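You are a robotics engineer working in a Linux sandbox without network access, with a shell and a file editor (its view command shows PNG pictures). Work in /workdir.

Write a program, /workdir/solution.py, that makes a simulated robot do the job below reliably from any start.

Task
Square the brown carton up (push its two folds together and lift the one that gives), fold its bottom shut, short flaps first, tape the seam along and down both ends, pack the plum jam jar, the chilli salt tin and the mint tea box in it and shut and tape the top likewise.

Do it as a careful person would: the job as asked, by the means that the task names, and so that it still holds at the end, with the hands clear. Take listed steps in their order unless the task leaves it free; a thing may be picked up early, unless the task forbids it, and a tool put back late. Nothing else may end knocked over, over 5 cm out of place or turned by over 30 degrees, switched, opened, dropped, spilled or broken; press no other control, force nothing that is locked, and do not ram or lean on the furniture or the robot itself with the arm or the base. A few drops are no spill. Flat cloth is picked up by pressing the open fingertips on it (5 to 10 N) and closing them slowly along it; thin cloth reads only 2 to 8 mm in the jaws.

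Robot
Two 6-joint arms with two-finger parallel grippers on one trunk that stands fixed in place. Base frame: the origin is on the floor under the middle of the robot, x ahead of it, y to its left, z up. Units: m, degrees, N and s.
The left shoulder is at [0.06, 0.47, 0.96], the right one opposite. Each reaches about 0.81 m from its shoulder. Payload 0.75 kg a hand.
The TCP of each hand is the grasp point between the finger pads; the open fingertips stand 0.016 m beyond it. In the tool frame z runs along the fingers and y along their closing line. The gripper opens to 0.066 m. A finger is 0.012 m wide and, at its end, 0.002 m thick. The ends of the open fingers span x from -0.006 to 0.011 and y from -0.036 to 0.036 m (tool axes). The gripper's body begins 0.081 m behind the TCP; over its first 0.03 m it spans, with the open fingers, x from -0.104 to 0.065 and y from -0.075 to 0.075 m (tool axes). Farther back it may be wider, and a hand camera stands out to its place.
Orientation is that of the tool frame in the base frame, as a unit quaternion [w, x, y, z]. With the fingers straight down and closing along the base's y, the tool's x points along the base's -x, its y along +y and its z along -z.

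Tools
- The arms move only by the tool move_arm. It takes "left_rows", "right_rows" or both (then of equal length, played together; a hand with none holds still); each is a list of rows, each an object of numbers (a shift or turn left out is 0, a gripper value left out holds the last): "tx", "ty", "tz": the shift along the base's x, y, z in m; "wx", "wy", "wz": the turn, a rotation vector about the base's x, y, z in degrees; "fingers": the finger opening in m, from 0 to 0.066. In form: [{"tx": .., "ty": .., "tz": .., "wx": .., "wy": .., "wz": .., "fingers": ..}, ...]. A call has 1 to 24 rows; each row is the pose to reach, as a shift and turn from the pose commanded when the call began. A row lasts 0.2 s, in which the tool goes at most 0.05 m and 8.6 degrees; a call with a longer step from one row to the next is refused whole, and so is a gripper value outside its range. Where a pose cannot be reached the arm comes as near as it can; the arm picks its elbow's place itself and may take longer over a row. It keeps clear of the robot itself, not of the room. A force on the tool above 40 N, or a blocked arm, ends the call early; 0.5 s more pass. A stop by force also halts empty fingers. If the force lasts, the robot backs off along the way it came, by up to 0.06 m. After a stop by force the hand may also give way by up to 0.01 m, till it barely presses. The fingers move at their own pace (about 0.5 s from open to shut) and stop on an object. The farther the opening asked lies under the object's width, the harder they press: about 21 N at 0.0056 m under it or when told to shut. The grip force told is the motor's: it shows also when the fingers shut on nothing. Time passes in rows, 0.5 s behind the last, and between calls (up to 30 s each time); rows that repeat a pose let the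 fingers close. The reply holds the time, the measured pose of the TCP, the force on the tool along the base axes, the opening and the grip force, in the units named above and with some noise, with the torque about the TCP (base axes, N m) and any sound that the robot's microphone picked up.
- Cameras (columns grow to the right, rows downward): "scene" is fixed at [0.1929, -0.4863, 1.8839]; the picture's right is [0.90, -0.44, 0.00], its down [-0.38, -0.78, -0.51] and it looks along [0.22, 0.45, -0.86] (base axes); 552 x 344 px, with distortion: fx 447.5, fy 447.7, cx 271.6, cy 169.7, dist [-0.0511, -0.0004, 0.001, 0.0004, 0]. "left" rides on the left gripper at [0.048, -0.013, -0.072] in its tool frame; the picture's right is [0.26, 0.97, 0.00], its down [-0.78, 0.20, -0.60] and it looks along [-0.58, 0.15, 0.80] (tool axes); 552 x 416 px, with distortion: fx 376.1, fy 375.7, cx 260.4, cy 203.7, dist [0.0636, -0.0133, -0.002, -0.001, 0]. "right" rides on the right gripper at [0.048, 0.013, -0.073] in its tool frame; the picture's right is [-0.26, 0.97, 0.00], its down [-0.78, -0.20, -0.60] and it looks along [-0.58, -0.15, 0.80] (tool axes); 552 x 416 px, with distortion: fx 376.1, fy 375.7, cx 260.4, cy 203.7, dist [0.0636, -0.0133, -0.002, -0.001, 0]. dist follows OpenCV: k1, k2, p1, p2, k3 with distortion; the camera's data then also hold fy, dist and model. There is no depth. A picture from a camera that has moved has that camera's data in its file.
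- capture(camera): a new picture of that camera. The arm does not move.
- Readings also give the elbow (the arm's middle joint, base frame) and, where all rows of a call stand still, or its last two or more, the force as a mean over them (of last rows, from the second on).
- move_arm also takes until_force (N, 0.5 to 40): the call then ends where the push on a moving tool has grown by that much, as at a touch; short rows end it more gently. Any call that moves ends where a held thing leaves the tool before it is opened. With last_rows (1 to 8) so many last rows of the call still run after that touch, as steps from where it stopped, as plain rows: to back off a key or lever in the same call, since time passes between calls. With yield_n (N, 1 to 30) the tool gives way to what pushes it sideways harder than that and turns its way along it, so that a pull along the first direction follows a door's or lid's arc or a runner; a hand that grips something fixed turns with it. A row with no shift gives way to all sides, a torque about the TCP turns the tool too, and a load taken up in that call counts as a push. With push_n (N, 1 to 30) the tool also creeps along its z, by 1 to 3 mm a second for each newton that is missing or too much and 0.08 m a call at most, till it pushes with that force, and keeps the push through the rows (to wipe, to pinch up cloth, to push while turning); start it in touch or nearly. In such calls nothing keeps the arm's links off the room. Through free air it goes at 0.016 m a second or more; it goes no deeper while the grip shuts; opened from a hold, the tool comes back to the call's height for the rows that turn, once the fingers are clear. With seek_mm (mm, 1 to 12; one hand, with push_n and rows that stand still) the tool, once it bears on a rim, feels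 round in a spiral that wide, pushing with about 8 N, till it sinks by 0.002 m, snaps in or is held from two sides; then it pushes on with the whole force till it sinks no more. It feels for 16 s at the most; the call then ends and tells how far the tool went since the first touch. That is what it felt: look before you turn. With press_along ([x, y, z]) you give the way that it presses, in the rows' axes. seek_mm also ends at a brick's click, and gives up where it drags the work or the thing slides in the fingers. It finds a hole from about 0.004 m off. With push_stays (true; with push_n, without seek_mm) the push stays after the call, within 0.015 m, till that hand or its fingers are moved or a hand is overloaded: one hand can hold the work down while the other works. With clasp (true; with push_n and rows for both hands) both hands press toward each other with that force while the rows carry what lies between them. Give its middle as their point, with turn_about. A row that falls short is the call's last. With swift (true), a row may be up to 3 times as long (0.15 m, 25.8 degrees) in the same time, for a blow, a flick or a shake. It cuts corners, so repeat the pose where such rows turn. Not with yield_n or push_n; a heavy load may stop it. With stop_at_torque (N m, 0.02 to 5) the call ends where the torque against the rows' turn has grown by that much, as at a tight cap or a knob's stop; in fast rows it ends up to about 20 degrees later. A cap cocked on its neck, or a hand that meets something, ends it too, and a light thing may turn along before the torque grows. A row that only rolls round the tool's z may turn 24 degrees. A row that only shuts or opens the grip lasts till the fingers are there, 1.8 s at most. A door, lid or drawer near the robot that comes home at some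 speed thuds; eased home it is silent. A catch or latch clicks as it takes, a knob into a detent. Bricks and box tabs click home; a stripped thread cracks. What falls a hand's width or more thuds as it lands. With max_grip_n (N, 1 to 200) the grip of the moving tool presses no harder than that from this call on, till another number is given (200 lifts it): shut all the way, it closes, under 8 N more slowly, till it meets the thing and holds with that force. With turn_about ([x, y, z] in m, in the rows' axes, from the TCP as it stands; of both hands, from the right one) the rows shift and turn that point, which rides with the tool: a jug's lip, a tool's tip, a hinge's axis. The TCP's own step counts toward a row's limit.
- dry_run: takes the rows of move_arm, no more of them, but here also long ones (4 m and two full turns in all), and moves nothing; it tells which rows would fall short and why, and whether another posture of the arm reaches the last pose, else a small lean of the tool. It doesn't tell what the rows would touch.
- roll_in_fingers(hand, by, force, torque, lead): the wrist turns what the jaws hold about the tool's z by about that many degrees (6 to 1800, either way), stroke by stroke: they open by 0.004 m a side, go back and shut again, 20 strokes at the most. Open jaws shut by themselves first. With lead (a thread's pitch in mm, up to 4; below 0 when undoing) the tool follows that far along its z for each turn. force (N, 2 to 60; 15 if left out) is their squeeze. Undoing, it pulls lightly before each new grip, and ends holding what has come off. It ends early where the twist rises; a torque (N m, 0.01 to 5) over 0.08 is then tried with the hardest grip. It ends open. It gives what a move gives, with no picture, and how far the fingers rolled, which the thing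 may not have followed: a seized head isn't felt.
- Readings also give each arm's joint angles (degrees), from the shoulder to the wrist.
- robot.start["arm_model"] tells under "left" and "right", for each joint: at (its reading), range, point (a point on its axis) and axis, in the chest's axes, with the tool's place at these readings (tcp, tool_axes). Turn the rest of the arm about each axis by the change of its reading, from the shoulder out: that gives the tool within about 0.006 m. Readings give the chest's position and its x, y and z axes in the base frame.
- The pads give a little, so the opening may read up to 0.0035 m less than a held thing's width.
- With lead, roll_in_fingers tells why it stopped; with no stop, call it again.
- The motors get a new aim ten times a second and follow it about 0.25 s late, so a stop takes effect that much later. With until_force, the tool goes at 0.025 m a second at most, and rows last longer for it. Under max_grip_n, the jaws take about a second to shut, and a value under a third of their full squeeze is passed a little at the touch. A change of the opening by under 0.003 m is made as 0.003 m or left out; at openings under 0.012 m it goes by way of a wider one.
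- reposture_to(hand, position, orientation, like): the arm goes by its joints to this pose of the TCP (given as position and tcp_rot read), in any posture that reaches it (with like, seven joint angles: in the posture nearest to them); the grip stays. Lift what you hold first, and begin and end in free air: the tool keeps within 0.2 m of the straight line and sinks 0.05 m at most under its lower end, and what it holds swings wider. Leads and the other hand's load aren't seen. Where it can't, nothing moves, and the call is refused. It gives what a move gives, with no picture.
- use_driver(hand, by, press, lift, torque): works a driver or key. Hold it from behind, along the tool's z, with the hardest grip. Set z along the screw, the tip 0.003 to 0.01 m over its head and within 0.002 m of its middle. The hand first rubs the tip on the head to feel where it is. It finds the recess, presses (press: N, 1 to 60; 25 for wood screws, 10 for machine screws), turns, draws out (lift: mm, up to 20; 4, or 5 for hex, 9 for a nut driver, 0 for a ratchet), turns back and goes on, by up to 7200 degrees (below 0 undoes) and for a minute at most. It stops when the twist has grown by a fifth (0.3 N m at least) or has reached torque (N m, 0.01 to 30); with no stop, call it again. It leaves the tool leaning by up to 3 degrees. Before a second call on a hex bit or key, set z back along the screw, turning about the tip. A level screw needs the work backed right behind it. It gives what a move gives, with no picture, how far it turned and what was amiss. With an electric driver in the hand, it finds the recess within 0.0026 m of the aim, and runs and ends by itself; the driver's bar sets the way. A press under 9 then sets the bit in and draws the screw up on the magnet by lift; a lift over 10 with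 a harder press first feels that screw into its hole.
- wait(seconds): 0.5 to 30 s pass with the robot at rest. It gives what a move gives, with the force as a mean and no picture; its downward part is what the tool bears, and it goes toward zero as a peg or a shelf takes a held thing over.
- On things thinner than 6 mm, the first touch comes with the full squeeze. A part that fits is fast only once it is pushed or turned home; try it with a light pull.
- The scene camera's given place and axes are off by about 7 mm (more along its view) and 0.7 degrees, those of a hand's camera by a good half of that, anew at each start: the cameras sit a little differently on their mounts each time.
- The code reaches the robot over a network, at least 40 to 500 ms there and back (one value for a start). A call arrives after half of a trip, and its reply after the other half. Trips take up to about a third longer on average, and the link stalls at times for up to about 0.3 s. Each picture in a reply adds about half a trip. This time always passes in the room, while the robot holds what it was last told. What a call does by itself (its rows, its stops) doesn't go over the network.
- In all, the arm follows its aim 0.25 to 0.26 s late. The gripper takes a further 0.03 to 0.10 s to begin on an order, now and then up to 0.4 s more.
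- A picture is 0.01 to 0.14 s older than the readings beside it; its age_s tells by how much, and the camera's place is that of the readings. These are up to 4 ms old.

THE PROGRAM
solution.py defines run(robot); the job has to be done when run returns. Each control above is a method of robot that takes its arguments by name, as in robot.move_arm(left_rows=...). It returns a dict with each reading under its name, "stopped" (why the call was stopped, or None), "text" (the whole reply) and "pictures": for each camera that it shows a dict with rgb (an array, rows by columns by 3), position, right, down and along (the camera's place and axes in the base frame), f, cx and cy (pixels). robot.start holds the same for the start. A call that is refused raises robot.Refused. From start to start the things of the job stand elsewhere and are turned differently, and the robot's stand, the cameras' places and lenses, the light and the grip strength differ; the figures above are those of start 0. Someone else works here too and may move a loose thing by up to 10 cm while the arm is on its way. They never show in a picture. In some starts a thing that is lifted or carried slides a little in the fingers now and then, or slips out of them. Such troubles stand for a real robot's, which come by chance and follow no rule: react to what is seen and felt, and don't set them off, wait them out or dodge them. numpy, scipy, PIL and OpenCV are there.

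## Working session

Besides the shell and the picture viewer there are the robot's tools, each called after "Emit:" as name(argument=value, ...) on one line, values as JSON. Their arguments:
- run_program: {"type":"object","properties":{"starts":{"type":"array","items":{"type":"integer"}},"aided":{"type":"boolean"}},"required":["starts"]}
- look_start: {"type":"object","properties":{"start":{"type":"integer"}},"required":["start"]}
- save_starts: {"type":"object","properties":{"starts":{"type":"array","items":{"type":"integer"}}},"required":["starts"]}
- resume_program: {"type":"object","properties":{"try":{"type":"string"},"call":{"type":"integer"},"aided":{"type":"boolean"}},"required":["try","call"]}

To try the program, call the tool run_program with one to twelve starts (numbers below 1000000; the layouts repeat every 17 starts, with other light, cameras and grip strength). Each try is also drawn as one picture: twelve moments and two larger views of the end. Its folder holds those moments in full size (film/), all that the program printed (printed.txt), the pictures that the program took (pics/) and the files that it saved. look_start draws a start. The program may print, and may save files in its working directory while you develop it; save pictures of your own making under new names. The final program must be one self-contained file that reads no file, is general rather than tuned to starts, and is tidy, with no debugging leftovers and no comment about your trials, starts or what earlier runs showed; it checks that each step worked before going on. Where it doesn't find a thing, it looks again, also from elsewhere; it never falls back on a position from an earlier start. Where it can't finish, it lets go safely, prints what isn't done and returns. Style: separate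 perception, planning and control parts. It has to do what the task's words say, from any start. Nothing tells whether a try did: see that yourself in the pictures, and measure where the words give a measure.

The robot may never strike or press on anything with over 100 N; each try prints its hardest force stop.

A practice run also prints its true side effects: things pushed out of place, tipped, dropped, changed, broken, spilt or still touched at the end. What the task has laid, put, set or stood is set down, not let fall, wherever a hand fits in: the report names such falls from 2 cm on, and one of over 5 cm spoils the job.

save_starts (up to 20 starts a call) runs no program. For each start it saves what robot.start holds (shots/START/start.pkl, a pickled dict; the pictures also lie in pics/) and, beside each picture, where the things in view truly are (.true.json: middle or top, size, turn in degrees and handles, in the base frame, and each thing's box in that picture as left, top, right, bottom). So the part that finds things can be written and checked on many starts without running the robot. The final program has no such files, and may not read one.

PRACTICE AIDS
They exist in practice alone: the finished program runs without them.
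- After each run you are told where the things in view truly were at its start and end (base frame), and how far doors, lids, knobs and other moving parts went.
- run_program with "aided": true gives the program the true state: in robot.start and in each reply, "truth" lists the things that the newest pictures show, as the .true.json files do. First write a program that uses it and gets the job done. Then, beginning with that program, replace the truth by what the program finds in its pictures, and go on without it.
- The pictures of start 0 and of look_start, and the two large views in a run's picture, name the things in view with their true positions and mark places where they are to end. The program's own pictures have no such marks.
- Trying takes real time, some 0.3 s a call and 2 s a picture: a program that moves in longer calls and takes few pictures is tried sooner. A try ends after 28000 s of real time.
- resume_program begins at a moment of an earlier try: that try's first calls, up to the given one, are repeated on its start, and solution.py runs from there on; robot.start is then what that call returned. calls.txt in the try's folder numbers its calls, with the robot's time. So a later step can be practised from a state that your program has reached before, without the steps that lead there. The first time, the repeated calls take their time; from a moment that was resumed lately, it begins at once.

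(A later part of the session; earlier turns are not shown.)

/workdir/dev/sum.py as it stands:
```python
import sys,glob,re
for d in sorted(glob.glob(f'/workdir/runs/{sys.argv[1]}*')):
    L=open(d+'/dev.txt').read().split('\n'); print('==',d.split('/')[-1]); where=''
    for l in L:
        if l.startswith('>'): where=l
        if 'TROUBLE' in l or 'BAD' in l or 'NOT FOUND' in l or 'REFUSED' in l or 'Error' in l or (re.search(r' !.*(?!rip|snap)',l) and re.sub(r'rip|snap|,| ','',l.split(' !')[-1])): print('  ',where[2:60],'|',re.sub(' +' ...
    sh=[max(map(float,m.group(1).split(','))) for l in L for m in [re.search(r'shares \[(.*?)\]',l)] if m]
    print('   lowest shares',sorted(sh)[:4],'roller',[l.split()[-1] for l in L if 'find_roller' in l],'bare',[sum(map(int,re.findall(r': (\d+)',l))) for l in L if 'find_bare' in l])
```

```bash
cd /workdir; python dev/sum.py 083 | cut -c1-260
```

```text
== 083_start10
   287 t=546 spread_flaps/centre_carton pic 88 |  = carton pics 88.. shares [0.59, 0.65] cpu 1.7 found [346 -18 790] -46.8 upr -5 [-8 -3 -1 0] true [381 15 790] -43.1 upr -2 [-0 0 1 1] BAD
   287 t=546 spread_flaps/centre_carton pic 88 |  = carton pics 91.. shares [0.65] cpu 0.8 found [339 -25 790] -47.1 upr -4 [-9 -4 4 -2] true [381 15 790] -43.1 upr -2 [-0 0 1 1] BAD
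   287 t=546 spread_flaps/centre_carton pic 88 |  = carton pics 94.. shares [0.48, 0.51] cpu 1.9 found [355 11 790] -52.5 upr -2 [-24 -26 6 0] true [372 30 790] -52.6 upr -2 [-2 0 1 1] BAD
   287 t=546 spread_flaps/centre_carton pic 88 |  = carton pics 97.. shares [0.52, 0.58] cpu 1.8 found [375 28 790] -51.9 upr -4 [-30 -17 1 1] true [372 30 790] -52.6 upr -2 [-2 0 1 1] BAD
   287 t=546 spread_flaps/centre_carton pic 88 |  = carton pics 100.. shares [0.59, 0.59] cpu 1.8 found [377 29 790] -52.5 upr -3 [-38 -21 1 3] true [372 30 790] -52.6 upr -2 [-2 0 1 1] BAD
   325 t=622 pack/centre_carton pic 105 |  = carton pics 105.. shares [0.72] cpu 0.8 found [369 41 790] -51.8 upr -2 [-35 -25 -22 -31] true [365 41 790] -52.2 upr -2 [-2 0 -21 -27] BAD
   325 t=622 pack/centre_carton pic 105 |  = carton pics 108.. shares [0.67, 0.65] cpu 1.4 found [363 37 790] -42.7 upr -2 [-26 -24 -21 -31] true [358 36 790] -43.1 upr -2 [-1 0 -21 -27] BAD
   325 t=622 pack/centre_carton pic 105 | TROUBLE centre_carton the carton is not at its work place
   352 t=665 pack/centre_carton pic 112 |  = carton pics 112.. shares [0.69] cpu 0.7 found [363 37 790] -42.3 upr -2 [-25 -26 -21 -31] true [358 36 790] -43.1 upr -2 [-1 0 -21 -27] BAD
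   352 t=665 pack/centre_carton pic 112 |  = carton pics 115.. shares [0.7, 0.71] cpu 1.5 found [364 36 790] -42.8 upr -2 [-28 -23 -21 -31] true [360 36 790] -42.9 upr -2 [-1 0 -21 -27] BAD
   352 t=665 pack/centre_carton pic 112 | TROUBLE centre_carton the carton is not at its work place
   378 t=704 pack/pick pic 120 |  = carton pics 122.. shares [0.62] cpu 0.5 found [364 34 790] -41.7 upr 1 [-29 -17 -24 -29] true [360 36 790] -42.9 upr -2 [-1 0 -21 -27] BAD
   389 t=723 pack/set_down pic 124 | TROUBLE pack the plum jam jar does not stand in its place in the carton
   403 t=744 pack/pick pic 128 |  = carton pics 130.. shares [0.71] cpu 0.5 found [365 37 790] -42.7 upr -1 [-29 -19 -24 -30] true [361 37 790] -43.1 upr -2 [-1 1 -21 -27] BAD
   426 t=780 pack pic 134 |  = carton pics 134.. shares [0.62] cpu 0.2 found [369 39 790] -42.6 upr 0 [-34 -21 -21 -29] true [364 40 790] -43.5 upr -2 [-1 1 -21 -27] BAD
   428 t=780 pack/pick pic 136 |  = carton pics 138.. shares [0.61] cpu 0.5 found [369 39 790] -42.7 upr 0 [-33 -24 -22 -29] true [364 40 790] -43.5 upr -2 [-1 1 -21 -27] BAD
   454 t=822 pack pic 142 |  = carton pics 142.. shares [0.64] cpu 0.2 found [368 39 790] -43.0 upr -0 [-35 -26 -23 -29] true [364 40 790] -43.5 upr -2 [-1 1 -21 -27] BAD
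   455 t=822 pack/centre_carton pic 143 |  = mint tea box pics 143.. shares [0.62] cpu 0.1 found [455 -285 810] 15.6 true [453 -281 810] 7.0 BAD
   456 t=822 pack/pick pic 144 |  = carton pics 146.. shares [0.58, 0.59] cpu 1.1 found [369 39 790] -42.6 upr -1 [-31 -26 -25 -29] true [364 40 790] -43.5 upr -2 [-1 1 -21 -27] BAD
   481 t=865 close_top/close/see_shut pic 150 |  = carton pics 150.. shares [0.51, 0.53] cpu 1.5 found [359 24 790] -43.8 upr -5 [-26 -25 -26 -27] true [364 40 790] -43.5 upr -2 [-1 1 -21 -27] BAD
   484 t=865 close_top/close/shut_top/tuck_short_top pic 153 |  = carton pics 153.. shares [0.54, 0.56] cpu 1.7 found [367 39 790] -43.4 upr -2 [-27 -22 -21 -29] true [364 40 790] -43.5 upr -2 [-1 1 -21 -27] BAD
   484 t=865 close_top/close/shut_top/tuck_short_top pic 153 |  = carton pics 156.. shares [0.56, 0.56] cpu 1.8 found [370 39 790] -42.8 upr -0 [-28 -19 -23 -28] true [364 40 790] -43.5 upr -2 [-1 1 -21 -27] BAD
   lowest shares [0.51, 0.53, 0.56, 0.56] roller ['0.55', '1.00', '0.91', '0.45', '0.85', '0.88'] bare [0, 0]
== 083_start11
   89 t=197 stand_up/centre_carton pic 36 |  = carton pics 39.. shares [0.61, 0.27] cpu 1.3 found [486 74 819] 1.7 lyi -3 [-0 0 -0 -0] true [487 109 812] 1.6 lyi 25 [-0 1 0 0] BAD
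   89 t=197 stand_up/centre_carton pic 36 |  = carton pics 42.. shares [0.6, 0.53] cpu 1.7 found [484 75 819] 1.3 lyi -3 [-0 0 -0 -0] true [487 109 812] 1.6 lyi 25 [-0 1 0 0] BAD
   89 t=197 stand_up/centre_carton pic 36 |  = carton pics 45.. shares [0.3, 0.58, 0.33, 0.57] cpu 3.3 found [496 80 819] 1.3 lyi -3 [-0 0 -0 0] true [500 113 813] 1.6 lyi 23 [-0 1 0 0] BAD
   89 t=197 stand_up/centre_carton pic 36 | TROUBLE stand_up the carton does not stand
   132 t=285 stand_up/centre_carton pic 51 |  = carton pics 51.. shares [0.57, 0.55] cpu 1.7 found [497 81 819] 1.0 lyi -3 [-0 0 -0 0] true [500 113 813] 1.6 lyi 23 [-0 1 0 0] BAD
   132 t=285 stand_up/centre_carton pic 51 |  = carton pics 54.. shares [0.3, 0.57, 0.43, 0.57] cpu 3.1 found [512 83 819] 1.5 lyi -2 [-0 1 -0 0] true [517 116 813] 1.6 lyi 22 [0 1 0 0] BAD
   132 t=285 stand_up/centre_carton pic 51 | TROUBLE stand_up the carton does not stand
   151 t=330 stand_up pic 57 |  = carton pics 57.. shares [0.78] cpu 0.6 found [514 84 819] 1.5 lyi -2 [-0 1 -0 0] true [518 115 814] 2.0 lyi 22 [0 1 -0 0] BAD
   154 t=330 stand_up/centre_carton pic 60 |  = carton pics 60.. shares [0.7] cpu 0.7 found [515 84 819] 1.5 lyi -2 [-1 1 -0 0] true [517 116 813] 1.6 lyi 22 [0 1 0 0] BAD
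   154 t=330 stand_up/centre_carton pic 60 |  = carton pics 63.. shares [0.61, 0.62] cpu 1.3 found [505 74 819] -1.1 lyi -3 [-0 1 -0 0] true [508 106 813] -1.1 lyi 22 [0 1 0 0] BAD
   154 t=330 stand_up/centre_carton pic 60 | TROUBLE centre_carton the carton is not at its work place
   181 t=373 stand_up/centre_carton pic 69 |  = carton pics 69.. shares [0.73] cpu 0.7 found [504 74 819] -1.0 lyi -3 [-0 1 -0 0] true [508 106 813] -1.1 lyi 22 [0 1 0 0] BAD
   181 t=373 stand_up/centre_carton pic 69 |  = carton pics 72.. shares [0.64, 0.56] cpu 1.4 found [503 76 819] -0.8 lyi -3 [-1 1 -0 0] true [506 108 813] -1.1 lyi 22 [0 1 0 0] BAD
   181 t=373 stand_up/centre_carton pic 69 |  = carton pics 75.. shares [0.53, 0.53] cpu 1.8 found [501 75 819] -0.6 lyi -3 [-0 1 -0 0] true [506 108 813] -1.1 lyi 22 [0 1 0 0] BAD
   181 t=373 stand_up/centre_carton pic 69 |  = carton pics 78.. shares [0.34, 0.57, 0.4, 0.58] cpu 3.4 found [514 79 819] -0.8 lyi -3 [-1 1 -0 0] true [520 110 813] -0.3 lyi 21 [-0 1 0 0] BAD
   181 t=373 stand_up/centre_carton pic 69 | TROUBLE stand_up the carton does not stand
   lowest shares [0.53, 0.57, 0.57, 0.58] roller [] bare []
== 083_start12
   90 t=157 stand_up/centre_carton pic 36 |  = carton pics 39.. shares [0.49, 0.33, 0.52, 0.57] cpu 3.3 found [406 61 818] 0.8 lyi -8 [-0 0 -1 -0] true [485 107 812] 1.6 lyi 24 [-0 1 0 0] BAD
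   90 t=157 stand_up/centre_carton pic 36 | TROUBLE centre_carton the carton is not at its work place
   114 t=192 stand_up pic 42 |  = carton pics 42.. shares [0.45, 0.56] cpu 1.4 found [465 61 818] 1.9 lyi -11 [-0 0 -1 -0] true [486 107 813] 2.0 lyi 24 [-0 0 -1 0] BAD
   117 t=192 stand_up/centre_carton pic 45 |  = carton pics 45.. shares [0.51, 0.58] cpu 1.6 found [406 55 817] 1.5 lyi -12 [0 0 -1 0] true [485 107 812] 1.6 lyi 24 [-0 1 0 0] BAD
   117 t=192 stand_up/centre_carton pic 45 |  = carton pics 48.. shares [0.57, 0.58] cpu 1.6 found [406 57 818] 1.2 lyi -10 [0 0 -1 0] true [485 107 812] 1.6 lyi 24 [-0 1 0 0] BAD
   117 t=192 stand_up/centre_carton pic 45 |  = carton pics 51.. shares [0.29, 0.5, 0.58, 0.5] cpu 3.3 found [519 65 818] 0.4 lyi -10 [-0 -0 -1 0] true [525 104 813] -0.5 lyi 22 [2 1 0 -1] BAD
   117 t=192 stand_up/centre_carton pic 45 | TROUBLE centre_carton the carton is not at its work place
   147 t=229 stand_up/centre_carton pic 57 |  = carton pics 57.. shares [0.54, 0.52] cpu 1.7 found [520 62 818] 0.3 lyi -11 [0 0 -1 0] true [525 104 813] -0.5 lyi 22 [2 1 0 -1] BAD
   147 t=229 stand_up/centre_carton pic 57 |  = carton pics 60.. shares [0.41, 0.58, 0.57, 0.53] cpu 3.2 found [512 59 817] -1.4 lyi -13 [-0 0 -0 0] true [518 102 813] -2.4 lyi 22 [2 1 0 -1] BAD
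   147 t=229 stand_up/centre_carton pic 57 | TROUBLE centre_carton the carton is not at its work place
   174 t=260 stand_up/centre_carton pic 66 |  = carton pics 66.. shares [0.57, 0.56] cpu 1.5 found [512 58 817] -1.2 lyi -12 [-0 0 -0 0] true [518 102 813] -2.4 lyi 22 [2 1 0 -1] BAD
   174 t=260 stand_up/centre_carton pic 66 |  = carton pics 69.. shares [0.39, 0.57, 0.57, 0.57] cpu 3.3 found [495 55 817] -3.4 lyi -12 [0 0 -1 0] true [504 104 812] -0.8 lyi 24 [2 1 0 -1] BAD
   174 t=260 stand_up/centre_carton pic 66 | TROUBLE centre_carton the carton is not at its work place
   lowest shares [0.54, 0.56, 0.57, 0.57] roller [] bare []
== 083_start13
   449 t=686 close_top/close/lacking_tape/see_shut pic 128 | TROUBLE close tape is lacking at the near half
   480 t=724 close_top/close/shut_top/fold_outer/press_bar pi |  = carton pics 137.. shares [0.52, 0.52] cpu 1.1 found [371 20 790] -44.8 upr -3 [90 90 90 90] true [386 5 790] -45.0 upr -3 [90 90 90 90] BAD
   560 t=864 close_top/close/lacking_tape/see_shut pic 145 | TROUBLE close tape is lacking at the near end
   614 t=934 close_top/close/aim_roller/see_roller pic 160 | TROUBLE aim_roller the roller is not to be seen by the seam
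   705 t=1081 close_top/close/put_gun pic 172 |  707 put_gun travel n7 L lack[0 0 0] F[0 0 1] w0 !stopped in row 7 (left hand): the held thing left the tool; the commanded pose is now the measured one
   705 t=1081 close_top/close/put_gun pic 172 | TROUBLE put_gun a move was cut short: stopped in row 7 (left hand): the held thing left the tool; the commanded pose is now the measured one
   712 t=1096 let_go/recover_gun pic 172 |  = tape gun pics 173.. shares [0.57, 0.57] cpu 11.3 found [526 489 769] 52.6 true [631 370 769] 30.0 BAD
   717 t=1116 let_go/recover_gun/grip_handle pic 175 |  726 recover_gun move n17 L lack[0 0 0] F[-2 -1 3] w58 !stopped in row 6 (left hand): the force on the tool passed its limit at 52 N (the readings are from after the stop); the commanded pose is now t
   717 t=1116 let_go/recover_gun/grip_handle pic 175 | TROUBLE recover_gun a move was cut short: stopped in row 6 (left hand): the force on the tool passed its limit at 52 N (the readings are from after the stop); the commanded pose is now the measured on
   731 t=1145 let_go/recover_gun pic 175 |  = tape gun pics 175.. shares [0.12, 0.12, 0.19, 0.19, 0.21, 0.21, 0.12, 0.12, 0.23, 0.23] NOT FOUND
   731 t=1145 let_go/recover_gun pic 175 | TROUBLE recover_gun the tape gun is not to be seen
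   749 t=1208 let_go/recover_gun pic 184 |  = tape gun pics 184.. shares [0.15, 0.15, 0.3, 0.3, 0.28, 0.28, 0.17, 0.17, 0.26, 0.26] NOT FOUND
   749 t=1208 let_go/recover_gun pic 184 | TROUBLE recover_gun the tape gun is not to be seen
   lowest shares [0.23, 0.3, 0.52, 0.55] roller ['0.92', '0.92', '0.92', '0.93', '0.92', '0.89', '0.25', '0.39', '0.24', '0.90', '0.93'] bare [0, 1, 3]
== 083_start14
   92 t=161 stand_up/centre_carton pic 36 |  = carton pics 39.. shares [0.56, 0.49, 0.58, 0.58] cpu 3.3 found [479 64 819] 0.7 lyi -6 [0 -0 -0 -0] true [478 112 812] 1.3 lyi 25 [0 1 0 0] BAD
   92 t=161 stand_up/centre_carton pic 36 | TROUBLE centre_carton the carton is not at its work place
   115 t=197 stand_up pic 42 |  = carton pics 42.. shares [0.64] cpu 0.6 found [479 59 818] 0.7 lyi -10 [0 -0 -0 -0] true [477 112 812] 1.0 lyi 25 [0 -0 -0 0] BAD
   118 t=197 stand_up/centre_carton pic 45 |  = carton pics 45.. shares [0.51, 0.55] cpu 1.6 found [479 58 818] 0.7 lyi -10 [0 -0 -0 -0] true [478 112 812] 1.3 lyi 25 [0 1 0 0] BAD
   118 t=197 stand_up/centre_carton pic 45 |  = carton pics 48.. shares [0.46, 0.55, 0.56, 0.56] cpu 3.1 found [483 53 817] -0.6 lyi -13 [0 -0 -0 -0] true [481 112 812] 1.6 lyi 25 [0 1 0 0] BAD
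   118 t=197 stand_up/centre_carton pic 45 | TROUBLE centre_carton the carton is not at its work place
   142 t=230 stand_up pic 51 |  = carton pics 51.. shares [0.62] cpu 0.6 found [483 57 818] 0.8 lyi -11 [0 -0 -0 -0] true [482 111 812] 2.0 lyi 25 [0 -0 -0 0] BAD
   145 t=230 stand_up/centre_carton pic 54 |  = carton pics 54.. shares [0.51, 0.51] cpu 1.6 found [483 58 818] 1.1 lyi -10 [0 -0 -0 -0] true [481 112 812] 1.6 lyi 25 [0 1 0 0] BAD
   145 t=230 stand_up/centre_carton pic 54 |  = carton pics 57.. shares [0.42, 0.52, 0.57, 0.56] cpu 3.1 found [483 57 818] -0.7 lyi -11 [0 0 -0 0] true [482 113 812] 1.3 lyi 25 [0 1 -0 0] BAD
   145 t=230 stand_up/centre_carton pic 54 | TROUBLE centre_carton the carton is not at its work place
   171 t=263 stand_up/centre_carton pic 63 |  = carton pics 63.. shares [0.51, 0.5] cpu 1.6 found [485 58 818] 1.1 lyi -11 [0 0 -0 0] true [482 113 812] 1.3 lyi 25 [0 1 -0 0] BAD
   171 t=263 stand_up/centre_carton pic 63 |  = carton pics 66.. shares [0.44, 0.58, 0.5, 0.58] cpu 3.3 found [489 57 818] 2.5 lyi -10 [0 0 -0 0] true [485 112 811] 3.2 lyi 26 [0 1 0 0] BAD
   171 t=263 stand_up/centre_carton pic 63 | TROUBLE centre_carton the carton is not at its work place
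   lowest shares [0.51, 0.51, 0.55, 0.56] roller [] bare []
== 083_start16
   116 t=250 stand_up/centre_carton pic 40 |  = carton pics 43.. shares [0.52, 0.36, 0.5, 0.51] cpu 3.3 found [482 67 818] 2.6 lyi -8 [-0 0 -0 1] true [478 110 812] 1.9 lyi 24 [0 0 0 0] BAD
   116 t=250 stand_up/centre_carton pic 40 |  = carton pics 46.. shares [0.47, 0.51] cpu 1.7 found [481 67 818] 0.5 lyi -8 [-0 0 -0 1] true [478 110 812] 1.9 lyi 24 [0 0 0 0] BAD
   116 t=250 stand_up/centre_carton pic 40 |  = carton pics 49.. shares [0.34, 0.61] cpu 1.3 found [484 75 818] -0.4 lyi -8 [-0 0 -0 1] true [486 117 813] 0.0 lyi 22 [0 0 0 0] BAD
   116 t=250 stand_up/centre_carton pic 40 | TROUBLE stand_up the carton does not stand
   159 t=334 stand_up/centre_carton pic 55 |  = carton pics 55.. shares [0.57, 0.57] cpu 1.7 found [490 77 818] -0.5 lyi -7 [-1 0 -0 1] true [486 117 813] 0.0 lyi 22 [0 0 0 0] BAD
   159 t=334 stand_up/centre_carton pic 55 |  = carton pics 58.. shares [0.32, 0.6] cpu 1.3 found [497 84 818] -0.8 lyi -8 [-1 0 -0 1] true [498 123 814] -0.3 lyi 20 [0 0 0 0] BAD
   159 t=334 stand_up/centre_carton pic 55 | TROUBLE stand_up the carton does not stand
   178 t=377 stand_up pic 61 |  = carton pics 61.. shares [0.62] cpu 0.6 found [499 85 818] -2.1 lyi -8 [-1 0 -0 1] true [499 123 815] 0.0 lyi 20 [0 0 -0 0] BAD
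   181 t=377 stand_up/centre_carton pic 64 |  = carton pics 64.. shares [0.57, 0.56] cpu 1.7 found [500 84 818] -2.0 lyi -8 [-1 1 -0 1] true [498 123 814] -0.3 lyi 20 [0 0 0 0] BAD
   181 t=377 stand_up/centre_carton pic 64 |  = carton pics 67.. shares [0.31, 0.57, 0.47, 0.57] cpu 3.4 found [509 93 818] -2.5 lyi -7 [-1 1 -0 1] true [511 129 814] -1.1 lyi 19 [0 1 0 0] BAD
   181 t=377 stand_up/centre_carton pic 64 | TROUBLE stand_up the carton does not stand
   200 t=422 stand_up pic 70 |  = carton pics 70.. shares [0.61] cpu 0.6 found [511 92 818] -1.8 lyi -7 [-1 1 -0 1] true [511 129 815] -1.0 lyi 19 [0 1 -0 0] BAD
   203 t=422 stand_up/centre_carton pic 73 |  = carton pics 73.. shares [0.53, 0.53] cpu 1.9 found [511 92 818] -2.4 lyi -8 [-1 1 -0 1] true [511 129 814] -1.1 lyi 19 [0 1 0 0] BAD
   203 t=422 stand_up/centre_carton pic 73 |  = carton pics 76.. shares [0.33, 0.58, 0.41, 0.57] cpu 3.4 found [521 98 818] -3.5 lyi -8 [-1 1 0 1] true [522 134 815] -2.7 lyi 18 [0 1 0 0] BAD
   203 t=422 stand_up/centre_carton pic 73 | TROUBLE stand_up the carton does not stand
   lowest shares [0.51, 0.52, 0.53, 0.57] roller [] bare []
== 083_start5
   88 t=163 stand_up/centre_carton pic 36 |  = carton pics 39.. shares [0.59, 0.38, 0.59, 0.59] cpu 3.3 found [480 85 819] 0.6 lyi 3 [-0 0 -0 1] true [486 109 813] 0.8 lyi 23 [0 1 0 -1] BAD
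   88 t=163 stand_up/centre_carton pic 36 |  = carton pics 42.. shares [0.52, 0.55] cpu 1.7 found [478 86 819] 1.8 lyi 4 [-0 0 0 1] true [486 109 813] 0.8 lyi 23 [0 1 0 -1] BAD
   88 t=163 stand_up/centre_carton pic 36 |  120 stand_up grip n1 L lack[0 0 0] F[1 -0 2] w40 R lack[0 0 0] F[2 1 1] w40 | [384 4 864] 1.6 bot 2 [-0 -1 1 -1] !right hand out of reach, approached as far as the arm can: row 1 (row 1: the arm can'
   88 t=163 stand_up/centre_carton pic 36 | TROUBLE stand_up a move was cut short: out of reach
   251 t=412 turn_over/centre_carton pic 83 |  REFUSED reposture_to it found no way there; nothing moved
   443 t=691 close_top/close/aim_roller/see_roller pic 135 | TROUBLE aim_roller the roller is not to be seen by the seam
   lowest shares [0.55, 0.58, 0.59, 0.61] roller ['0.94', '0.84', '0.60', '0.54', '0.59', '0.92', '0.94'] bare [0, 0]
== 083_start8
   118 t=211 stand_up/centre_carton pic 40 |  = carton pics 43.. shares [0.57, 0.33, 0.58, 0.56] cpu 3.2 found [485 75 819] 1.1 lyi -1 [-0 1 0 0] true [483 108 812] 1.6 lyi 23 [0 1 0 0] BAD
   118 t=211 stand_up/centre_carton pic 40 |  = carton pics 46.. shares [0.52, 0.52] cpu 1.7 found [485 75 819] 1.2 lyi -1 [0 1 1 0] true [483 108 812] 1.6 lyi 23 [0 1 0 0] BAD
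   118 t=211 stand_up/centre_carton pic 40 |  = carton pics 49.. shares [0.4, 0.53, 0.41, 0.53] cpu 3.1 found [498 78 819] 2.0 lyi -1 [0 1 1 0] true [500 112 813] 1.3 lyi 22 [0 1 0 0] BAD
   118 t=211 stand_up/centre_carton pic 40 | TROUBLE stand_up the carton does not stand
   159 t=279 stand_up/centre_carton pic 55 |  = carton pics 55.. shares [0.54, 0.54] cpu 1.8 found [501 80 819] 1.1 lyi -2 [0 1 1 1] true [500 112 813] 1.3 lyi 22 [0 1 0 0] BAD
   159 t=279 stand_up/centre_carton pic 55 |  = carton pics 58.. shares [0.41, 0.57, 0.5, 0.57] cpu 3.2 found [521 81 819] 2.9 lyi -2 [1 1 1 1] true [519 114 813] 2.7 lyi 21 [0 1 0 0] BAD
   159 t=279 stand_up/centre_carton pic 55 | TROUBLE stand_up the carton does not stand
   178 t=315 stand_up pic 61 |  = carton pics 61.. shares [0.63] cpu 0.6 found [522 89 819] 2.2 lyi 3 [1 2 1 1] true [520 114 814] 3.0 lyi 21 [0 2 1 0] BAD
   181 t=315 stand_up/centre_carton pic 64 |  = carton pics 64.. shares [0.65] cpu 0.7 found [522 96 818] 2.1 lyi 9 [1 2 1 1] true [519 114 813] 2.7 lyi 21 [0 1 0 0] BAD
   181 t=315 stand_up/centre_carton pic 64 |  = carton pics 67.. shares [0.49, 0.57, 0.6, 0.57] cpu 3.3 found [514 92 817] -0.6 lyi 12 [1 2 1 1] true [512 108 812] 0.0 lyi 24 [0 1 0 0] BAD
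   181 t=315 stand_up/centre_carton pic 64 | TROUBLE centre_carton the carton is not at its work place
   210 t=350 stand_up/centre_carton pic 73 |  = carton pics 82.. shares [0.53, 0.37, 0.53, 0.39] cpu 3.4 found [352 19 864] 0.7 bot 16 [0 -0 -0 0] true [346 -1 864] 0.8 bot 0 [-0 1 1 0] BAD
   247 t=403 stand_up/bring_to_work pic 85 |  = carton pics 85.. shares [0.58, 0.49] cpu 1.9 found [351 10 864] 1.8 bot 15 [0 -0 -0 -0] true [346 -1 864] 0.8 bot 0 [-0 1 1 0] BAD
   247 t=403 stand_up/bring_to_work pic 85 |  = carton pics 88.. shares [0.57, 0.43, 0.5, 0.52] cpu 3.6 found [394 31 864] -49.6 bot 14 [0 -1 -1 0] true [378 24 864] -49.7 bot 4 [-1 -1 1 0] BAD
   259 t=419 close_bottom/close/see_shut pic 91 |  = carton pics 91.. shares [0.61] cpu 0.8 found [394 31 864] -49.4 bot 14 [0 -1 -1 0] true [378 24 864] -49.7 bot 4 [-1 -1 1 0] BAD
   262 t=419 close_bottom/close/shut_bottom/fold_short_bottom |  = carton pics 94.. shares [0.53, 0.53] cpu 1.8 found [393 17 864] -43.1 bot 12 [-0 -1 -1 1] true [378 24 864] -49.7 bot 4 [-1 -1 1 0] BAD
   548 t=848 close_top/close/take_gun/grip_handle pic 174 |  558 take_gun shift n17 L lack[0 0 0] F[-1 1 -0] w0 | [384 13 790] -45.2 upr -1 [90 90 87 84] !stopped in row 12 (left hand): the held thing left the tool; the commanded pose is now the measured one
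   548 t=848 close_top/close/take_gun/grip_handle pic 174 | TROUBLE take_gun a move was cut short: stopped in row 12 (left hand): the held thing left the tool; the commanded pose is now the measured one
   587 t=929 close_top/close/see_shut pic 181 |  = carton pics 181.. shares [0.38, 0.61] cpu 1.2 found [396 3 790] -46.2 upr -2 [90 90 39 67] true [384 12 790] -45.0 upr -1 [88 88 52 50] BAD
   lowest shares [0.52, 0.53, 0.53, 0.53] roller ['0.64', '0.93', '0.81', '0.90', '0.94'] bare [0, 0]
```

```bash
cd /workdir; grep -A16 -m1 "stand_up/centre_carton" runs/083_start14/dev.txt | cut -c1-190; for s in 10 13; do grep -A3 -m1 "stand_up/centre_carton" runs/083_start$s/dev.txt | cut -c1-150; done
```

```text
> 92 t=161 stand_up/centre_carton pic 36
   93 approach travel n21 L lack[0 1 2] F[-3 2 -0] w0 R lack[1 -1 -0] F[-0 -1 2] w0  | [475 134 819] 2.0 lyi -2 [0 1 0 0] 
   94 approach travel n15 L lack[-1 -1 0] F[0 0 1] w0 R lack[1 -1 1] F[-1 -1 0] w0   
  = carton pics 36.. shares [0.77] cpu 0.7 found [478 132 819] 1.3 lyi -0 [0 -0 -0 -0] true [476 134 819] 1.9 lyi -2 [0 1 0 0] 
   98 centre_carton follow n3 L lack[0 -1 -0] F[-2 1 1] w0 R lack[0 -0 -1] F[-3 -3 0] w0  | [476 134 819] 1.9 lyi -2 [0 1 0 0] 
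   99 centre_carton follow n3 L lack[-1 -1 -0] F[-3 8 1] w0 R lack[1 -0 -2] F[-6 -11 2] w0  | [476 134 819] 1.3 lyi -2 [0 1 0 0] 
   100 centre_carton follow n1 L lack[-1 -1 1] F[-1 7 -2] w0 R lack[1 -0 1] F[1 -7 -1] w0   
   101 centre_carton follow n2 L lack[-2 -2 -1] F[-3 8 2] w0 R lack[1 -2 3] F[5 -2 -2] w0  | [476 129 819] 1.3 lyi 2 [0 1 0 0] 
   102 centre_carton follow n2 L lack[-1 1 -1] F[-2 3 2] w0 R lack[1 -3 1] F[6 2 -2] w0  | [476 121 828] 1.6 lyi 15 [0 1 0 0] 
   103 centre_carton follow n2 L lack[4 9 -2] F[-4 2 1] w0 R lack[11 -13 -0] F[4 3 -2] w0  | [476 112 840] 1.7 lyi 32 [0 1 0 0] 
   104 centre_carton follow n2 L lack[4 9 -3] F[-4 2 1] w0 R lack[10 -11 -1] F[5 2 -2] w0  | [476 106 834] 1.6 lyi 33 [0 1 0 0] 
   105 centre_carton follow n1 L lack[2 10 -5] F[1 1 1] w0 R lack[8 -12 -5] F[0 -2 0] w0  | [476 105 834] 1.7 lyi 36 [0 1 0 0] 
   106 centre_carton follow n3 L lack[1 0 0] F[1 -1 -2] w0 R lack[-0 -1 1] F[5 3 -2] w0  | [478 112 812] 1.3 lyi 25 [0 1 0 0] 
   107 centre_carton follow n3 L lack[0 -1 1] F[0 -0 -2] w0 R lack[-1 0 2] F[4 2 -2] w0   
  = carton pics 39.. shares [0.56, 0.49, 0.58, 0.58] cpu 3.3 found [479 64 819] 0.7 lyi -6 [0 -0 -0 -0] true [478 112 812] 1.3 lyi 25 [0 1 0 0] BAD
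TROUBLE centre_carton the carton is not at its work place
> 110 t=185 let_go pic 42
> 115 t=237 stand_up/centre_carton pic 40
   116 approach travel n21 L lack[0 -1 5] F[-1 2 0] w50 R lack[0 -1 -1] F[0 1 0] w50  | [474 117 819] -3.0 lyi -2 [0 0 0 0] 
   117 approach travel n9 L lack[0 0 2] F[-0 1 1] w50 R lack[1 -1 -3] F[-1 -4 1] w50   
  = carton pics 40.. shares [0.7] cpu 0.7 found [476 115 819] -3.0 lyi -2 [0 0 0 -0] true [473 117 819] -2.7 lyi -2 [0 0 0 0] 
> 88 t=157 stand_up/centre_carton pic 36
   89 approach travel n21 L lack[0 -2 2] F[-3 1 2] w50 R lack[-0 -0 0] F[1 1 1] w50  | [481 102 819] -3.0 lyi -2 [0 0 0 0] 
   90 approach travel n9 L lack[1 -0 1] F[-2 2 1] w50 R lack[0 -0 -1] F[-0 -4 1] w50   
  = carton pics 36.. shares [0.78] cpu 0.7 found [480 101 819] -2.8 lyi -2 [0 0 0 0] true [480 102 819] -3.0 lyi -2 [0 0 0 0] 
```

```bash
cd /workdir && sed -n 175,313p src/c_perception.py
```

```text
    colour = sample(view.log, grid).mean(2)
    light, count = colour.mean(2), 2 * reach + 1
    change = colour[:, wide + 1:][:, :count] - colour[:, wide - 1:][:, :count]
    line = (light[:, :count] + light[:, -count:]) / 2 - light[:, wide:-wide]
    response = np.choose(edges.kind[:, None], [np.linalg.norm(change, axis=2), line, -change.mean(2)])
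    best = (response * (1 - 0.5 * np.linspace(-1, 1, count) ** 2)).argmax(1)
    before, peak, after = (response[np.arange(len(best)), np.clip(best + k, 0, count - 1)] for k in (-1, 0, 1))
    offset = best - reach + np.clip(0.5 * (before - after) / np.minimum(before - 2 * peak + after, -1e-6), -1, 1)
    free = sample(view.free, grid[:, :, wide]).min(1) > 0.99
    good = free & (best > 0) & (best < count - 1) & (peak > edges.contrast)
    return Match(index[good], (pixels + normals * offset[:, None])[good], normals[good], free.sum())


def fit_edges(views, model, spread, reaches, camera=lambda view, values: view.camera):
    """Fits values, zero beforehand give or take their spread, so that a model's edges lie on those in the views.

    model(values) gives edges and the boxes that may hide them. Returns the values, their uncertainty,
    and for each view how many edge points were confirmed and how many were looked for.
    """
    values = np.zeros(len(spread))

    def misses(values):
        points = model(values)[0].points
        return [((camera(view, values).project(points[match.index]) - match.pixels) * match.normals).sum(1)
                for view, match in zip(views, matches)]

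    for reach in reaches:
        edges, boxes = model(values)
        matches = [match_edges(view, edges, boxes, max(2, round(reach * (0.5 if view.name == SCENE else 1))))
                   for view in views]
        noise = np.concatenate([np.full(len(match.index), max(0.8, reach / 4) * (0.6 if view.name == SCENE else 1))
                                for view, match in zip(views, matches)])
        miss = np.concatenate(misses(values)) / noise
        slopes = np.column_stack([(np.concatenate(misses(values + 0.01 * step)) / noise - miss) / 0.01
                                  for step in np.diag(spread)])
        change = np.zeros(len(spread))
        for softness in (1e4, 300, 30, 6, 2, 1, 1, 1):
            weighted = slopes.T / (1 + (miss + slopes @ change) ** 2 / softness) / 4
            covariance = np.linalg.inv(weighted @ slopes + np.eye(len(spread)))
            change = -covariance @ (weighted @ miss + values / spread)
        values = values + change * spread
        for view in views:
            view.camera = camera(view, values)
    slack = [max(1.0 if view.name == SCENE else 2.0, 0.0013 * view.scale(edges.points.mean(0))) for view in views]
    counts = [((np.abs(miss) < most).sum(), match.tried) for miss, most, match in zip(misses(values), slack, matches)]
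    return values, np.sqrt(np.diag(covariance)) * spread, np.array(counts)


def edge_scores(view, maps, edges, shifts):
    """How well a view's edge maps bear out edges, for each of many shifts of them."""
    normals = image_normals(view.camera, edges)[1]
    turn = np.round(np.degrees(np.arctan2(normals[:, 1], normals[:, 0])) * TURNS / 180).astype(int) % TURNS
    pixels = view.camera.project(edges.points + shifts[:, None])
    height = view.free.shape[0]
    inside = (pixels[..., 1] > 0) & (pixels[..., 1] < height - 1)
    pixels[..., 1] += turn * height
    return (sample(maps, pixels) * inside).sum(1)


def table_grid(low, high, step):
    return np.array(list(product(np.arange(low[0], high[0] + 1e-6, step), np.arange(low[1], high[1] + 1e-6, step), [0])))


def nudged(thing, values):
    """The thing shifted by the first two values and turned by the third."""
    return replace(thing, centre=thing.centre + vec(*values[:2], 0), yaw=wrap(thing.yaw + values[2]))


def search(views, shape, thing, shifts, turns, step, keep, weights=1):
    """The few best poses, all unlike each other, among weighted shifts and turns of a thing with that shape."""
    scores = np.zeros((len(turns), len(shifts)))
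    for view in views:
        maps = view.edge_maps(max(1.5, 0.7 * step * view.scale(thing.centre)), shape(thing)[0].contrast.min())
        for row, turn in zip(scores, turns):
            edges, boxes = shape(nudged(thing, (0, 0, turn)))
            edges = picked(edges, slice(None, None, 2))
            if boxes:
                edges = picked(edges, view.sees(edges.points, boxes))
            if len(edges.points):
                row += edge_scores(view, maps, edges, shifts)
    scores *= weights
    found = []
    for _ in range(keep):
        turn, shift = np.unravel_index(scores.argmax(), scores.shape)
        found.append(nudged(thing, (*shifts[shift, :2], turns[turn])))
        scores[np.ix_(np.abs(wrap(turns - turns[turn])) < 13, np.linalg.norm(shifts - shifts[shift], axis=1) < 2.5 * step)] = -9
    return found


def flat_shape(flat):
    return placed(FLAT_EDGES, flat.centre, flat.axes), ()


def fit_pose(views, shape, thing, reaches=(8, 6, 4, 3)):
    """The thing moved onto its edges in the views, and the share of its edge points that confirm it."""
    values, _, counts = fit_edges(views, lambda values: shape(nudged(thing, values)), vec(0.01, 0.01, 5), reaches)
    return nudged(thing, values), counts[:, 0].sum() / max(counts[:, 1].sum(), 0.5 * len(shape(thing)[0].points))


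def find_flat(views):
    """The flat carton anywhere on the table."""
    guesses = search(views, flat_shape, Flat(TABLE * Z, 0), table_grid((0.26, -0.2), (0.62, 0.3), 0.01),
                     np.arange(-180, 180, 4.0), 0.01, 6)
    return max((fit_pose(views, flat_shape, guess) for guess in guesses), key=lambda fit: fit[1])


HAND_SPREAD = vec(4, 4, 4, 0.45, 0.45, 0.45, 1, 1, 1, 3, 3, 4, 2.5, 2.5, 1.5)
ERROR_SPREAD = {SCENE: vec(6, 6, 9, 0.7, 0.7, 0.7), LEFT: HAND_SPREAD, RIGHT: HAND_SPREAD}


def register(view, flat):
    """Moves a hand's camera to where it sees the flat carton as its picture does. Tells how well that went."""
    fits, given = [], view.camera
    for guess in search([view], flat_shape, flat, table_grid((-0.06, -0.06), (0.06, 0.06), 0.006),
                        np.arange(-14, 14.1, 2), 0.008, 3):
        view.camera = first = given.moved(flat.centre - guess.centre, rz(flat.yaw - guess.yaw), guess.centre)
        counts = fit_edges([view], lambda values: flat_shape(flat), vec(0.01, 0.01, 0.015, 4, 4, 4), (14, 10, 7, 5, 4),
                           lambda _, values: first.moved(values[:3], from_rotvec(values[3:]), flat.centre))[2][0]
        fits.append((counts[0] / max(counts[1], 80), view.camera))
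        view.camera = given
    share, view.camera = max(fits, key=lambda fit: fit[0])
    return share


def calibrate(scene, hand_views, flat):
    """Errors of the cameras' mounts and of the joints, and the true place of the flat carton that all views show."""
    views = [scene] + [view for view in hand_views if register(view, flat) > 0.55]
    ends = np.cumsum([3] + [len(spread) for spread in ERROR_SPREAD.values()])

    def errors(values):
        return dict(zip(ERROR_SPREAD, np.split(values, ends)[1:]))

    values, _, counts = fit_edges(views, lambda values: flat_shape(nudged(flat, values)),
                                  np.r_[0.03, 0.03, 3, np.concatenate(list(ERROR_SPREAD.values()))], (5, 10, 6, 4, 4),
                                  lambda view, values: view.corrected(errors(values)[view.name]))
    agreeing = [view.name for view, (good, tried) in zip(views, counts) if good > 0.5 * tried]
    if SCENE not in agreeing or min(map(agreeing.count, SIDE)) < 5:
        raise Trouble("the views of the flat carton do not agree")
    return errors(values), nudged(flat, values)
```

```bash
cd /workdir && ls dev; sed -n 1,174p src/c_perception.py; sed -n 150,230p src/c_perception2.py
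```

```text
ba.py
base0.py
bot.py
cal1.py
cal2.py
collect.py
design.py
ed.py
ev.py
fit3.py
fitk.py
force.py
gunreach.py
harness.py
kin.py
lib.py
load.py
m0.py
m1.py
mk.sh
mock.py
mock2.py
mont.py
rec.py
sum.py
t1.py
t2.py
t3.py
t4.py
t5.py
t6.py
t7.py
t8.py
vis.py


# ======================================================================================
# Perception
# ======================================================================================

SCENE = "scene"
STEP, DARK_LINE, DARKER_LEFT = range(3)         # how an edge looks in a picture
TURNS = 12                                      # directions in which edges are mapped
FAINT, BOLD = 0.03, 0.12                        # least contrast of an edge of card, and of a coloured thing

Edges = namedtuple("Edges", "points along kind contrast")
Match = namedtuple("Match", "index pixels normals tried")


@dataclass(frozen=True)
class Camera:
    position: np.ndarray
    axes: np.ndarray                            # right, down and along, as columns
    focal: np.ndarray
    middle: np.ndarray
    distortion: np.ndarray

    def project(self, points):
        local = (points - self.position) @ self.axes
        depth = np.maximum(local[..., 2], 1e-3)
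        x, y = local[..., 0] / depth, local[..., 1] / depth
        k1, k2, p1, p2 = self.distortion[:4]
        r2 = np.minimum(x * x + y * y, 1.5)
        scale = 1 + r2 * (k1 + r2 * k2)
        return np.stack([x * scale + 2 * p1 * x * y + p2 * (r2 + 2 * x * x),
                         y * scale + 2 * p2 * x * y + p1 * (r2 + 2 * y * y)], -1) * self.focal + self.middle

    def moved(self, shift, turn, about):
        return replace(self, position=about + shift + turn @ (self.position - about), axes=turn @ self.axes)


def sample(image, pixels):
    """The image's values at any array of pixels; zero outside it."""
    flat = pixels.reshape(-1, 2).astype(np.float32)
    rows = np.vstack([flat, np.zeros((-len(flat) % 1024, 2), np.float32)]).reshape(-1, 1024, 2)
    values = cv2.remap(image, rows, None, cv2.INTER_LINEAR)
    return values.reshape(-1, *image.shape[2:])[:len(flat)].reshape(pixels.shape[:-1] + image.shape[2:])


def blur(image, sigma):
    return cv2.GaussianBlur(image, (0, 0), sigma)


class View:
    """A picture, where its camera is, and which of its pixels the robot does not hide."""

    def __init__(self, name, picture, joints, errors, hiding):
        self.name, self.joints = name, joints
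        u, _, v = np.linalg.svd(np.column_stack([picture["right"], picture["down"], picture["along"]]))
        self.given = Camera(vec(*picture["position"]), u @ v, vec(picture["f"], picture.get("fy", picture["f"])),
                            vec(picture["cx"], picture["cy"]), vec(*picture.get("dist", np.zeros(5))))
        self.camera = self.corrected(errors)
        self.log = blur(np.log(picture["rgb"].astype(np.float32) + 12), 0.7)
        free = np.ones(self.log.shape[:2], np.uint8)
        for part in hiding:
            ahead = part[(part - self.camera.position) @ self.camera.axes[:, 2] > 0.015]
            if len(ahead) > 2:
                cv2.fillConvexPoly(free, cv2.convexHull(self.camera.project(ahead).astype(np.int32)), 0)
        margin = 7 if name == SCENE else 31
        self.free = cv2.erode(free, np.ones((margin, margin))).astype(np.float32)

    def corrected(self, errors):
        """The camera, given the errors (mm and degrees) of its mount and of its arm's joints and place."""
        camera = self.given
        camera = camera.moved(camera.axes @ errors[:3] / 1000, from_rotvec(camera.axes @ errors[3:6]), camera.position)
        if self.name == SCENE:
            return camera
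        read, true = forward(self.name, self.joints), forward(self.name, self.joints + errors[6:12])
        return camera.moved(true.p - read.p + errors[12:] / 1000, true.R @ read.R.T, read.p)

    def scale(self, point):
        """Pixels to the metre at a point."""
        return self.camera.focal[0] / np.linalg.norm(point - self.camera.position)

    def sees(self, points, boxes=()):
        """Which points are in the picture, with neither the robot nor a box before them."""
        seen = sample(self.free, self.camera.project(points)) > 0.99
        for box in boxes:
            start = (points - box.centre) @ box.axes
            ray = (self.camera.position - points) @ box.axes + 1e-12
            ends = (np.stack([-box.half, box.half])[:, None] * 0.999 - start) / ray
            enter, leave = ends.min(0).max(1), ends.max(0).min(1)
            seen &= (enter > leave) | (leave * np.linalg.norm(ray, axis=1) < 0.001)
        return seen

    def tints(self, points):
        """How much redder than green, and greener than blue, the picture is at points than the table is."""
        table = TABLE * Z + table_grid((0.3, -0.5), (0.7, 0.55), 0.02)
        wood = sample(self.log, self.camera.project(table[self.sees(table)]))
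        wood = np.median(wood, 0) if len(wood) > 40 else vec(0.33, 0.2, 0)
        return -np.diff(sample(self.log, self.camera.project(points)) - wood, axis=-1)

    def edge_maps(self, slack, contrast):
        """How much an edge of each direction stands out within so many pixels of each pixel."""
        smooth = blur(self.log, max(0.6, slack / 4))
        dx, dy = (cv2.Sobel(smooth, -1, *order) / 8 for order in ((1, 0), (0, 1)))
        xx, xy, yy = (blur((a * b).sum(2), max(1.0, slack / 3)) for a, b in ((dx, dx), (dx, dy), (dy, dy)))
        size = np.sqrt(np.hypot(xx - yy, 2 * xy))
        strength = size / (size + 0.4 * contrast / max(1.0, slack / 4)) * self.free
        direction = np.degrees(np.arctan2(2 * xy, xx - yy)) / 2
        maps = []
        for turn in np.arange(TURNS) * 180 / TURNS:
            found = blur((strength * np.exp(-(wrap(direction - turn, 180) / 14) ** 2)).astype(np.float32), slack / 2)
            maps.append((found - blur(found, 3 * slack)) * self.free)
        return np.vstack(maps)


def line_edges(segments, contrast):
    """Edges from (start, end, kind) triples."""
    rows = []
    for start, end, kind in segments:
        start, run = vec(*start), vec(*end) - start
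        count = max(2, round(np.linalg.norm(run) / 0.008))
        rows += [(start + run * (index + 0.5) / count, unit(run), kind, contrast) for index in range(count)]
    return Edges(*map(np.array, zip(*rows)))


def circle_segments(centre, radius, kind, count=16):
    corners = [vec(*centre) + rz(360 * index / count) @ X * radius * 1.012 for index in range(count + 1)]
    return [(start, end, kind) for start, end in zip(corners, corners[1:])]


def placed(edges, origin, axes):
    return edges._replace(points=origin + edges.points @ axes.T, along=edges.along @ axes.T)


def picked(edges, index):
    return Edges(*(field[index] for field in edges))


def flat_edges():
    """Outline, slots and creases of the flat carton's upper layer."""
    def at(x, y):
        return x, y, FLAT_TOP - TABLE - 0.035 * max(y - 0.03, 0)

    segments = [(at(-0.04, 0.03), at(0.04, 0.03), DARK_LINE)]
    for s in (1, -1):
        near, far = sorted((s * 0.055, s * 0.115))
        segments += [(at(s * 0.1235, -0.175), at(s * 0.1235, 0.025), STEP),
                     (at(near, -0.177), at(far, -0.177), STEP), (at(near, 0.177), at(far, 0.177), STEP),
                     (at(near, 0.027), at(far, 0.027), DARKER_LEFT), (at(far, 0.033), at(near, 0.033), DARKER_LEFT),
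                     (at(s * LONG_CREASE, -0.175), at(s * LONG_CREASE, 0.025), DARK_LINE),
                     (at(s * SHORT_CREASE, 0.035), at(s * SHORT_CREASE, 0.175), DARK_LINE)]
    return line_edges(segments, FAINT)


FLAT_EDGES = flat_edges()


def image_normals(camera, edges):
    """Pixels of the edge points, and the unit vectors to the left of the edges there."""
    pixels = camera.project(edges.points)
    along = camera.project(edges.points + 0.001 * edges.along) - pixels
    along /= np.linalg.norm(along, axis=-1, keepdims=True) + 1e-9
    return pixels, along[..., ::-1] * (1, -1)


def match_edges(view, edges, boxes, reach):
    """Finds each visible edge point within so many pixels across its edge."""
    index = np.flatnonzero(view.sees(edges.points, boxes))
    if not len(index):
        return Match(index, np.zeros((0, 2)), np.zeros((0, 2)), 0)
    edges = picked(edges, index)
    pixels, normals = image_normals(view.camera, edges)
    wide = int(np.clip(0.0035 * view.scale(edges.points.mean(0)), 2, 5))
    across, along = np.arange(-reach - wide, reach + wide + 1), np.arange(-wide, wide + 1)
    grid = (pixels[:, None, None] + across[:, None, None] * normals[:, None, None]
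            + along[:, None] * (normals[:, ::-1] * (1, -1))[:, None, None])
    turn = 8 if radius < 0.05 else 40
    if carton.attitude == "flat":
        return find_near(views, flat_shape, carton, radius, turn)
    carton = scan_flaps(views, find_near(views, carton_shape, carton, radius, turn)[0])
    values, _, counts = fit_edges(views, lambda values: carton_shape(bent(carton, values)),
                                  vec(0.01, 0.01, 4, 4, *np.clip(carton.play, 0.5, 5)), (10, 8, 6, 4))
    return bent(carton, values), counts[:, 0].sum() / max(counts[:, 1].sum(), 100)


def find_roller(view, roller, axes):
    """The roller, by the leading half of its black end, level with where it is thought to be; and how sure that is."""
    rim = np.array([rz(turn) @ X for turn in range(-170, 11, 12)]) @ axes.T
    light = view.log.mean(2)
    for radius, step, width in ((0.022, 0.002, 0.0022), (0.004, 0.0005, 0.001)):
        places = roller + shifts_within(radius, step)
        inner, outer = (view.camera.project(places[:, None] - 0.026 * axes[:, 2] + rim * (0.011 + side * width))
                        for side in (-1, 1))
        seen = sample(light, inner) > 1
        scores = (np.clip((sample(light, outer) - sample(light, inner)) / 0.7, 0, 1) * seen).mean(1)
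        roller = places[scores.argmax()]
    return roller, scores.max()


def find_seam(view, carton):
    """The shut carton, moved onto its dark seam and its inner edge in a close view; and how sure that is."""
    def lines(turn, across):
        line = np.outer(np.arange(-0.09, 0.09, 0.004), rz(turn) @ Y) + vec(across, -0.02, 0)
        sideways = np.add.outer(shifts, (-0.0012, 0, 0.0012))[..., None, None] * X
        pixels = view.camera.project(carton.on_top(0, 0) + (line + sideways) @ carton.axes.T)
        return np.moveaxis(sample(view.log, pixels), 1, 0), sample(view.free, pixels).min(1) > 0.99

    shifts, fits = np.arange(-0.02, 0.02, 0.0003), []
    for turn in np.arange(-6, 6.1, 0.5):
        (before, on, after), _ = lines(turn, 0)
        seam = np.clip((np.minimum(before, after) - on).mean(-1) / 0.3, 0, 1).sum(1)
        (before, _, after), seen = lines(turn, -HALF_SHORT + 0.0005)
        edge = (np.clip(np.linalg.norm(after - before, axis=-1) / 0.25, 0, 1) * seen).sum(1)
        scores = seam + 0.6 * edge
        middle = carton.point(*vec(shifts[scores.argmax()], -0.02, 0) + rz(turn) @ Y * 0.02)
        fits.append((replace(carton, centre=middle, yaw=carton.yaw + turn), scores.max() / 12))
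    return best_fit(fits)


def find_bare(views, carton):
    """Which spots of the tape's path have the colour of the card on either side of it, in all views."""
    wall, depths = HALF_LONG + BOARD / 2, (0.018, 0.03, 0.042)
    parts = {"near end": [(-wall, -depth) for depth in depths], "far end": [(wall, -depth) for depth in depths],
             "near half": [(-along, 0) for along in np.arange(0.01, 0.1, 0.02)],
             "far half": [(along, 0) for along in np.arange(0.01, 0.1, 0.02)]}
    body = Box(carton.centre, carton.axes, vec(HALF_SHORT, HALF_LONG, LONG_CREASE))

    def unlike(view, spot):
        points = np.array([carton.on_top(side * across, *spot) for side in (-1, 1) for across in (0.008, 0.014, 0.036, 0.042)])
        colours = sample(view.log, view.camera.project(points)).reshape(2, 2, 2, 3).mean(2)
        change = colours[:, 0] - colours[:, 1]
        return (np.linalg.norm(np.diff(change), axis=1) + 0.2 * np.abs(change.mean(1))).min() * view.sees(points, [body]).all()

    return {part: sum(max(unlike(view, spot) for view in views) < 0.045 for spot in spots) for part, spots in parts.items()}


class Eyes:
    """Takes pictures and knows the errors of the cameras."""

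    def __init__(self, robot, arms):
        self.robot, self.arms = robot, arms
        self.errors = {name: np.zeros(len(spread)) for name, spread in ERROR_SPREAD.items()}

    def view(self, name, hiding=SIDE):
        picture = self.robot.capture(camera=name)["pictures"][name]
        parts = [part for hand in hiding for part in self.arms.parts(hand)]
        return View(name, picture, None if name == SCENE else self.arms.read(name), self.errors[name], parts)

    def views(self, hands):
        return [self.view(name) for name in (SCENE, *hands)]
```

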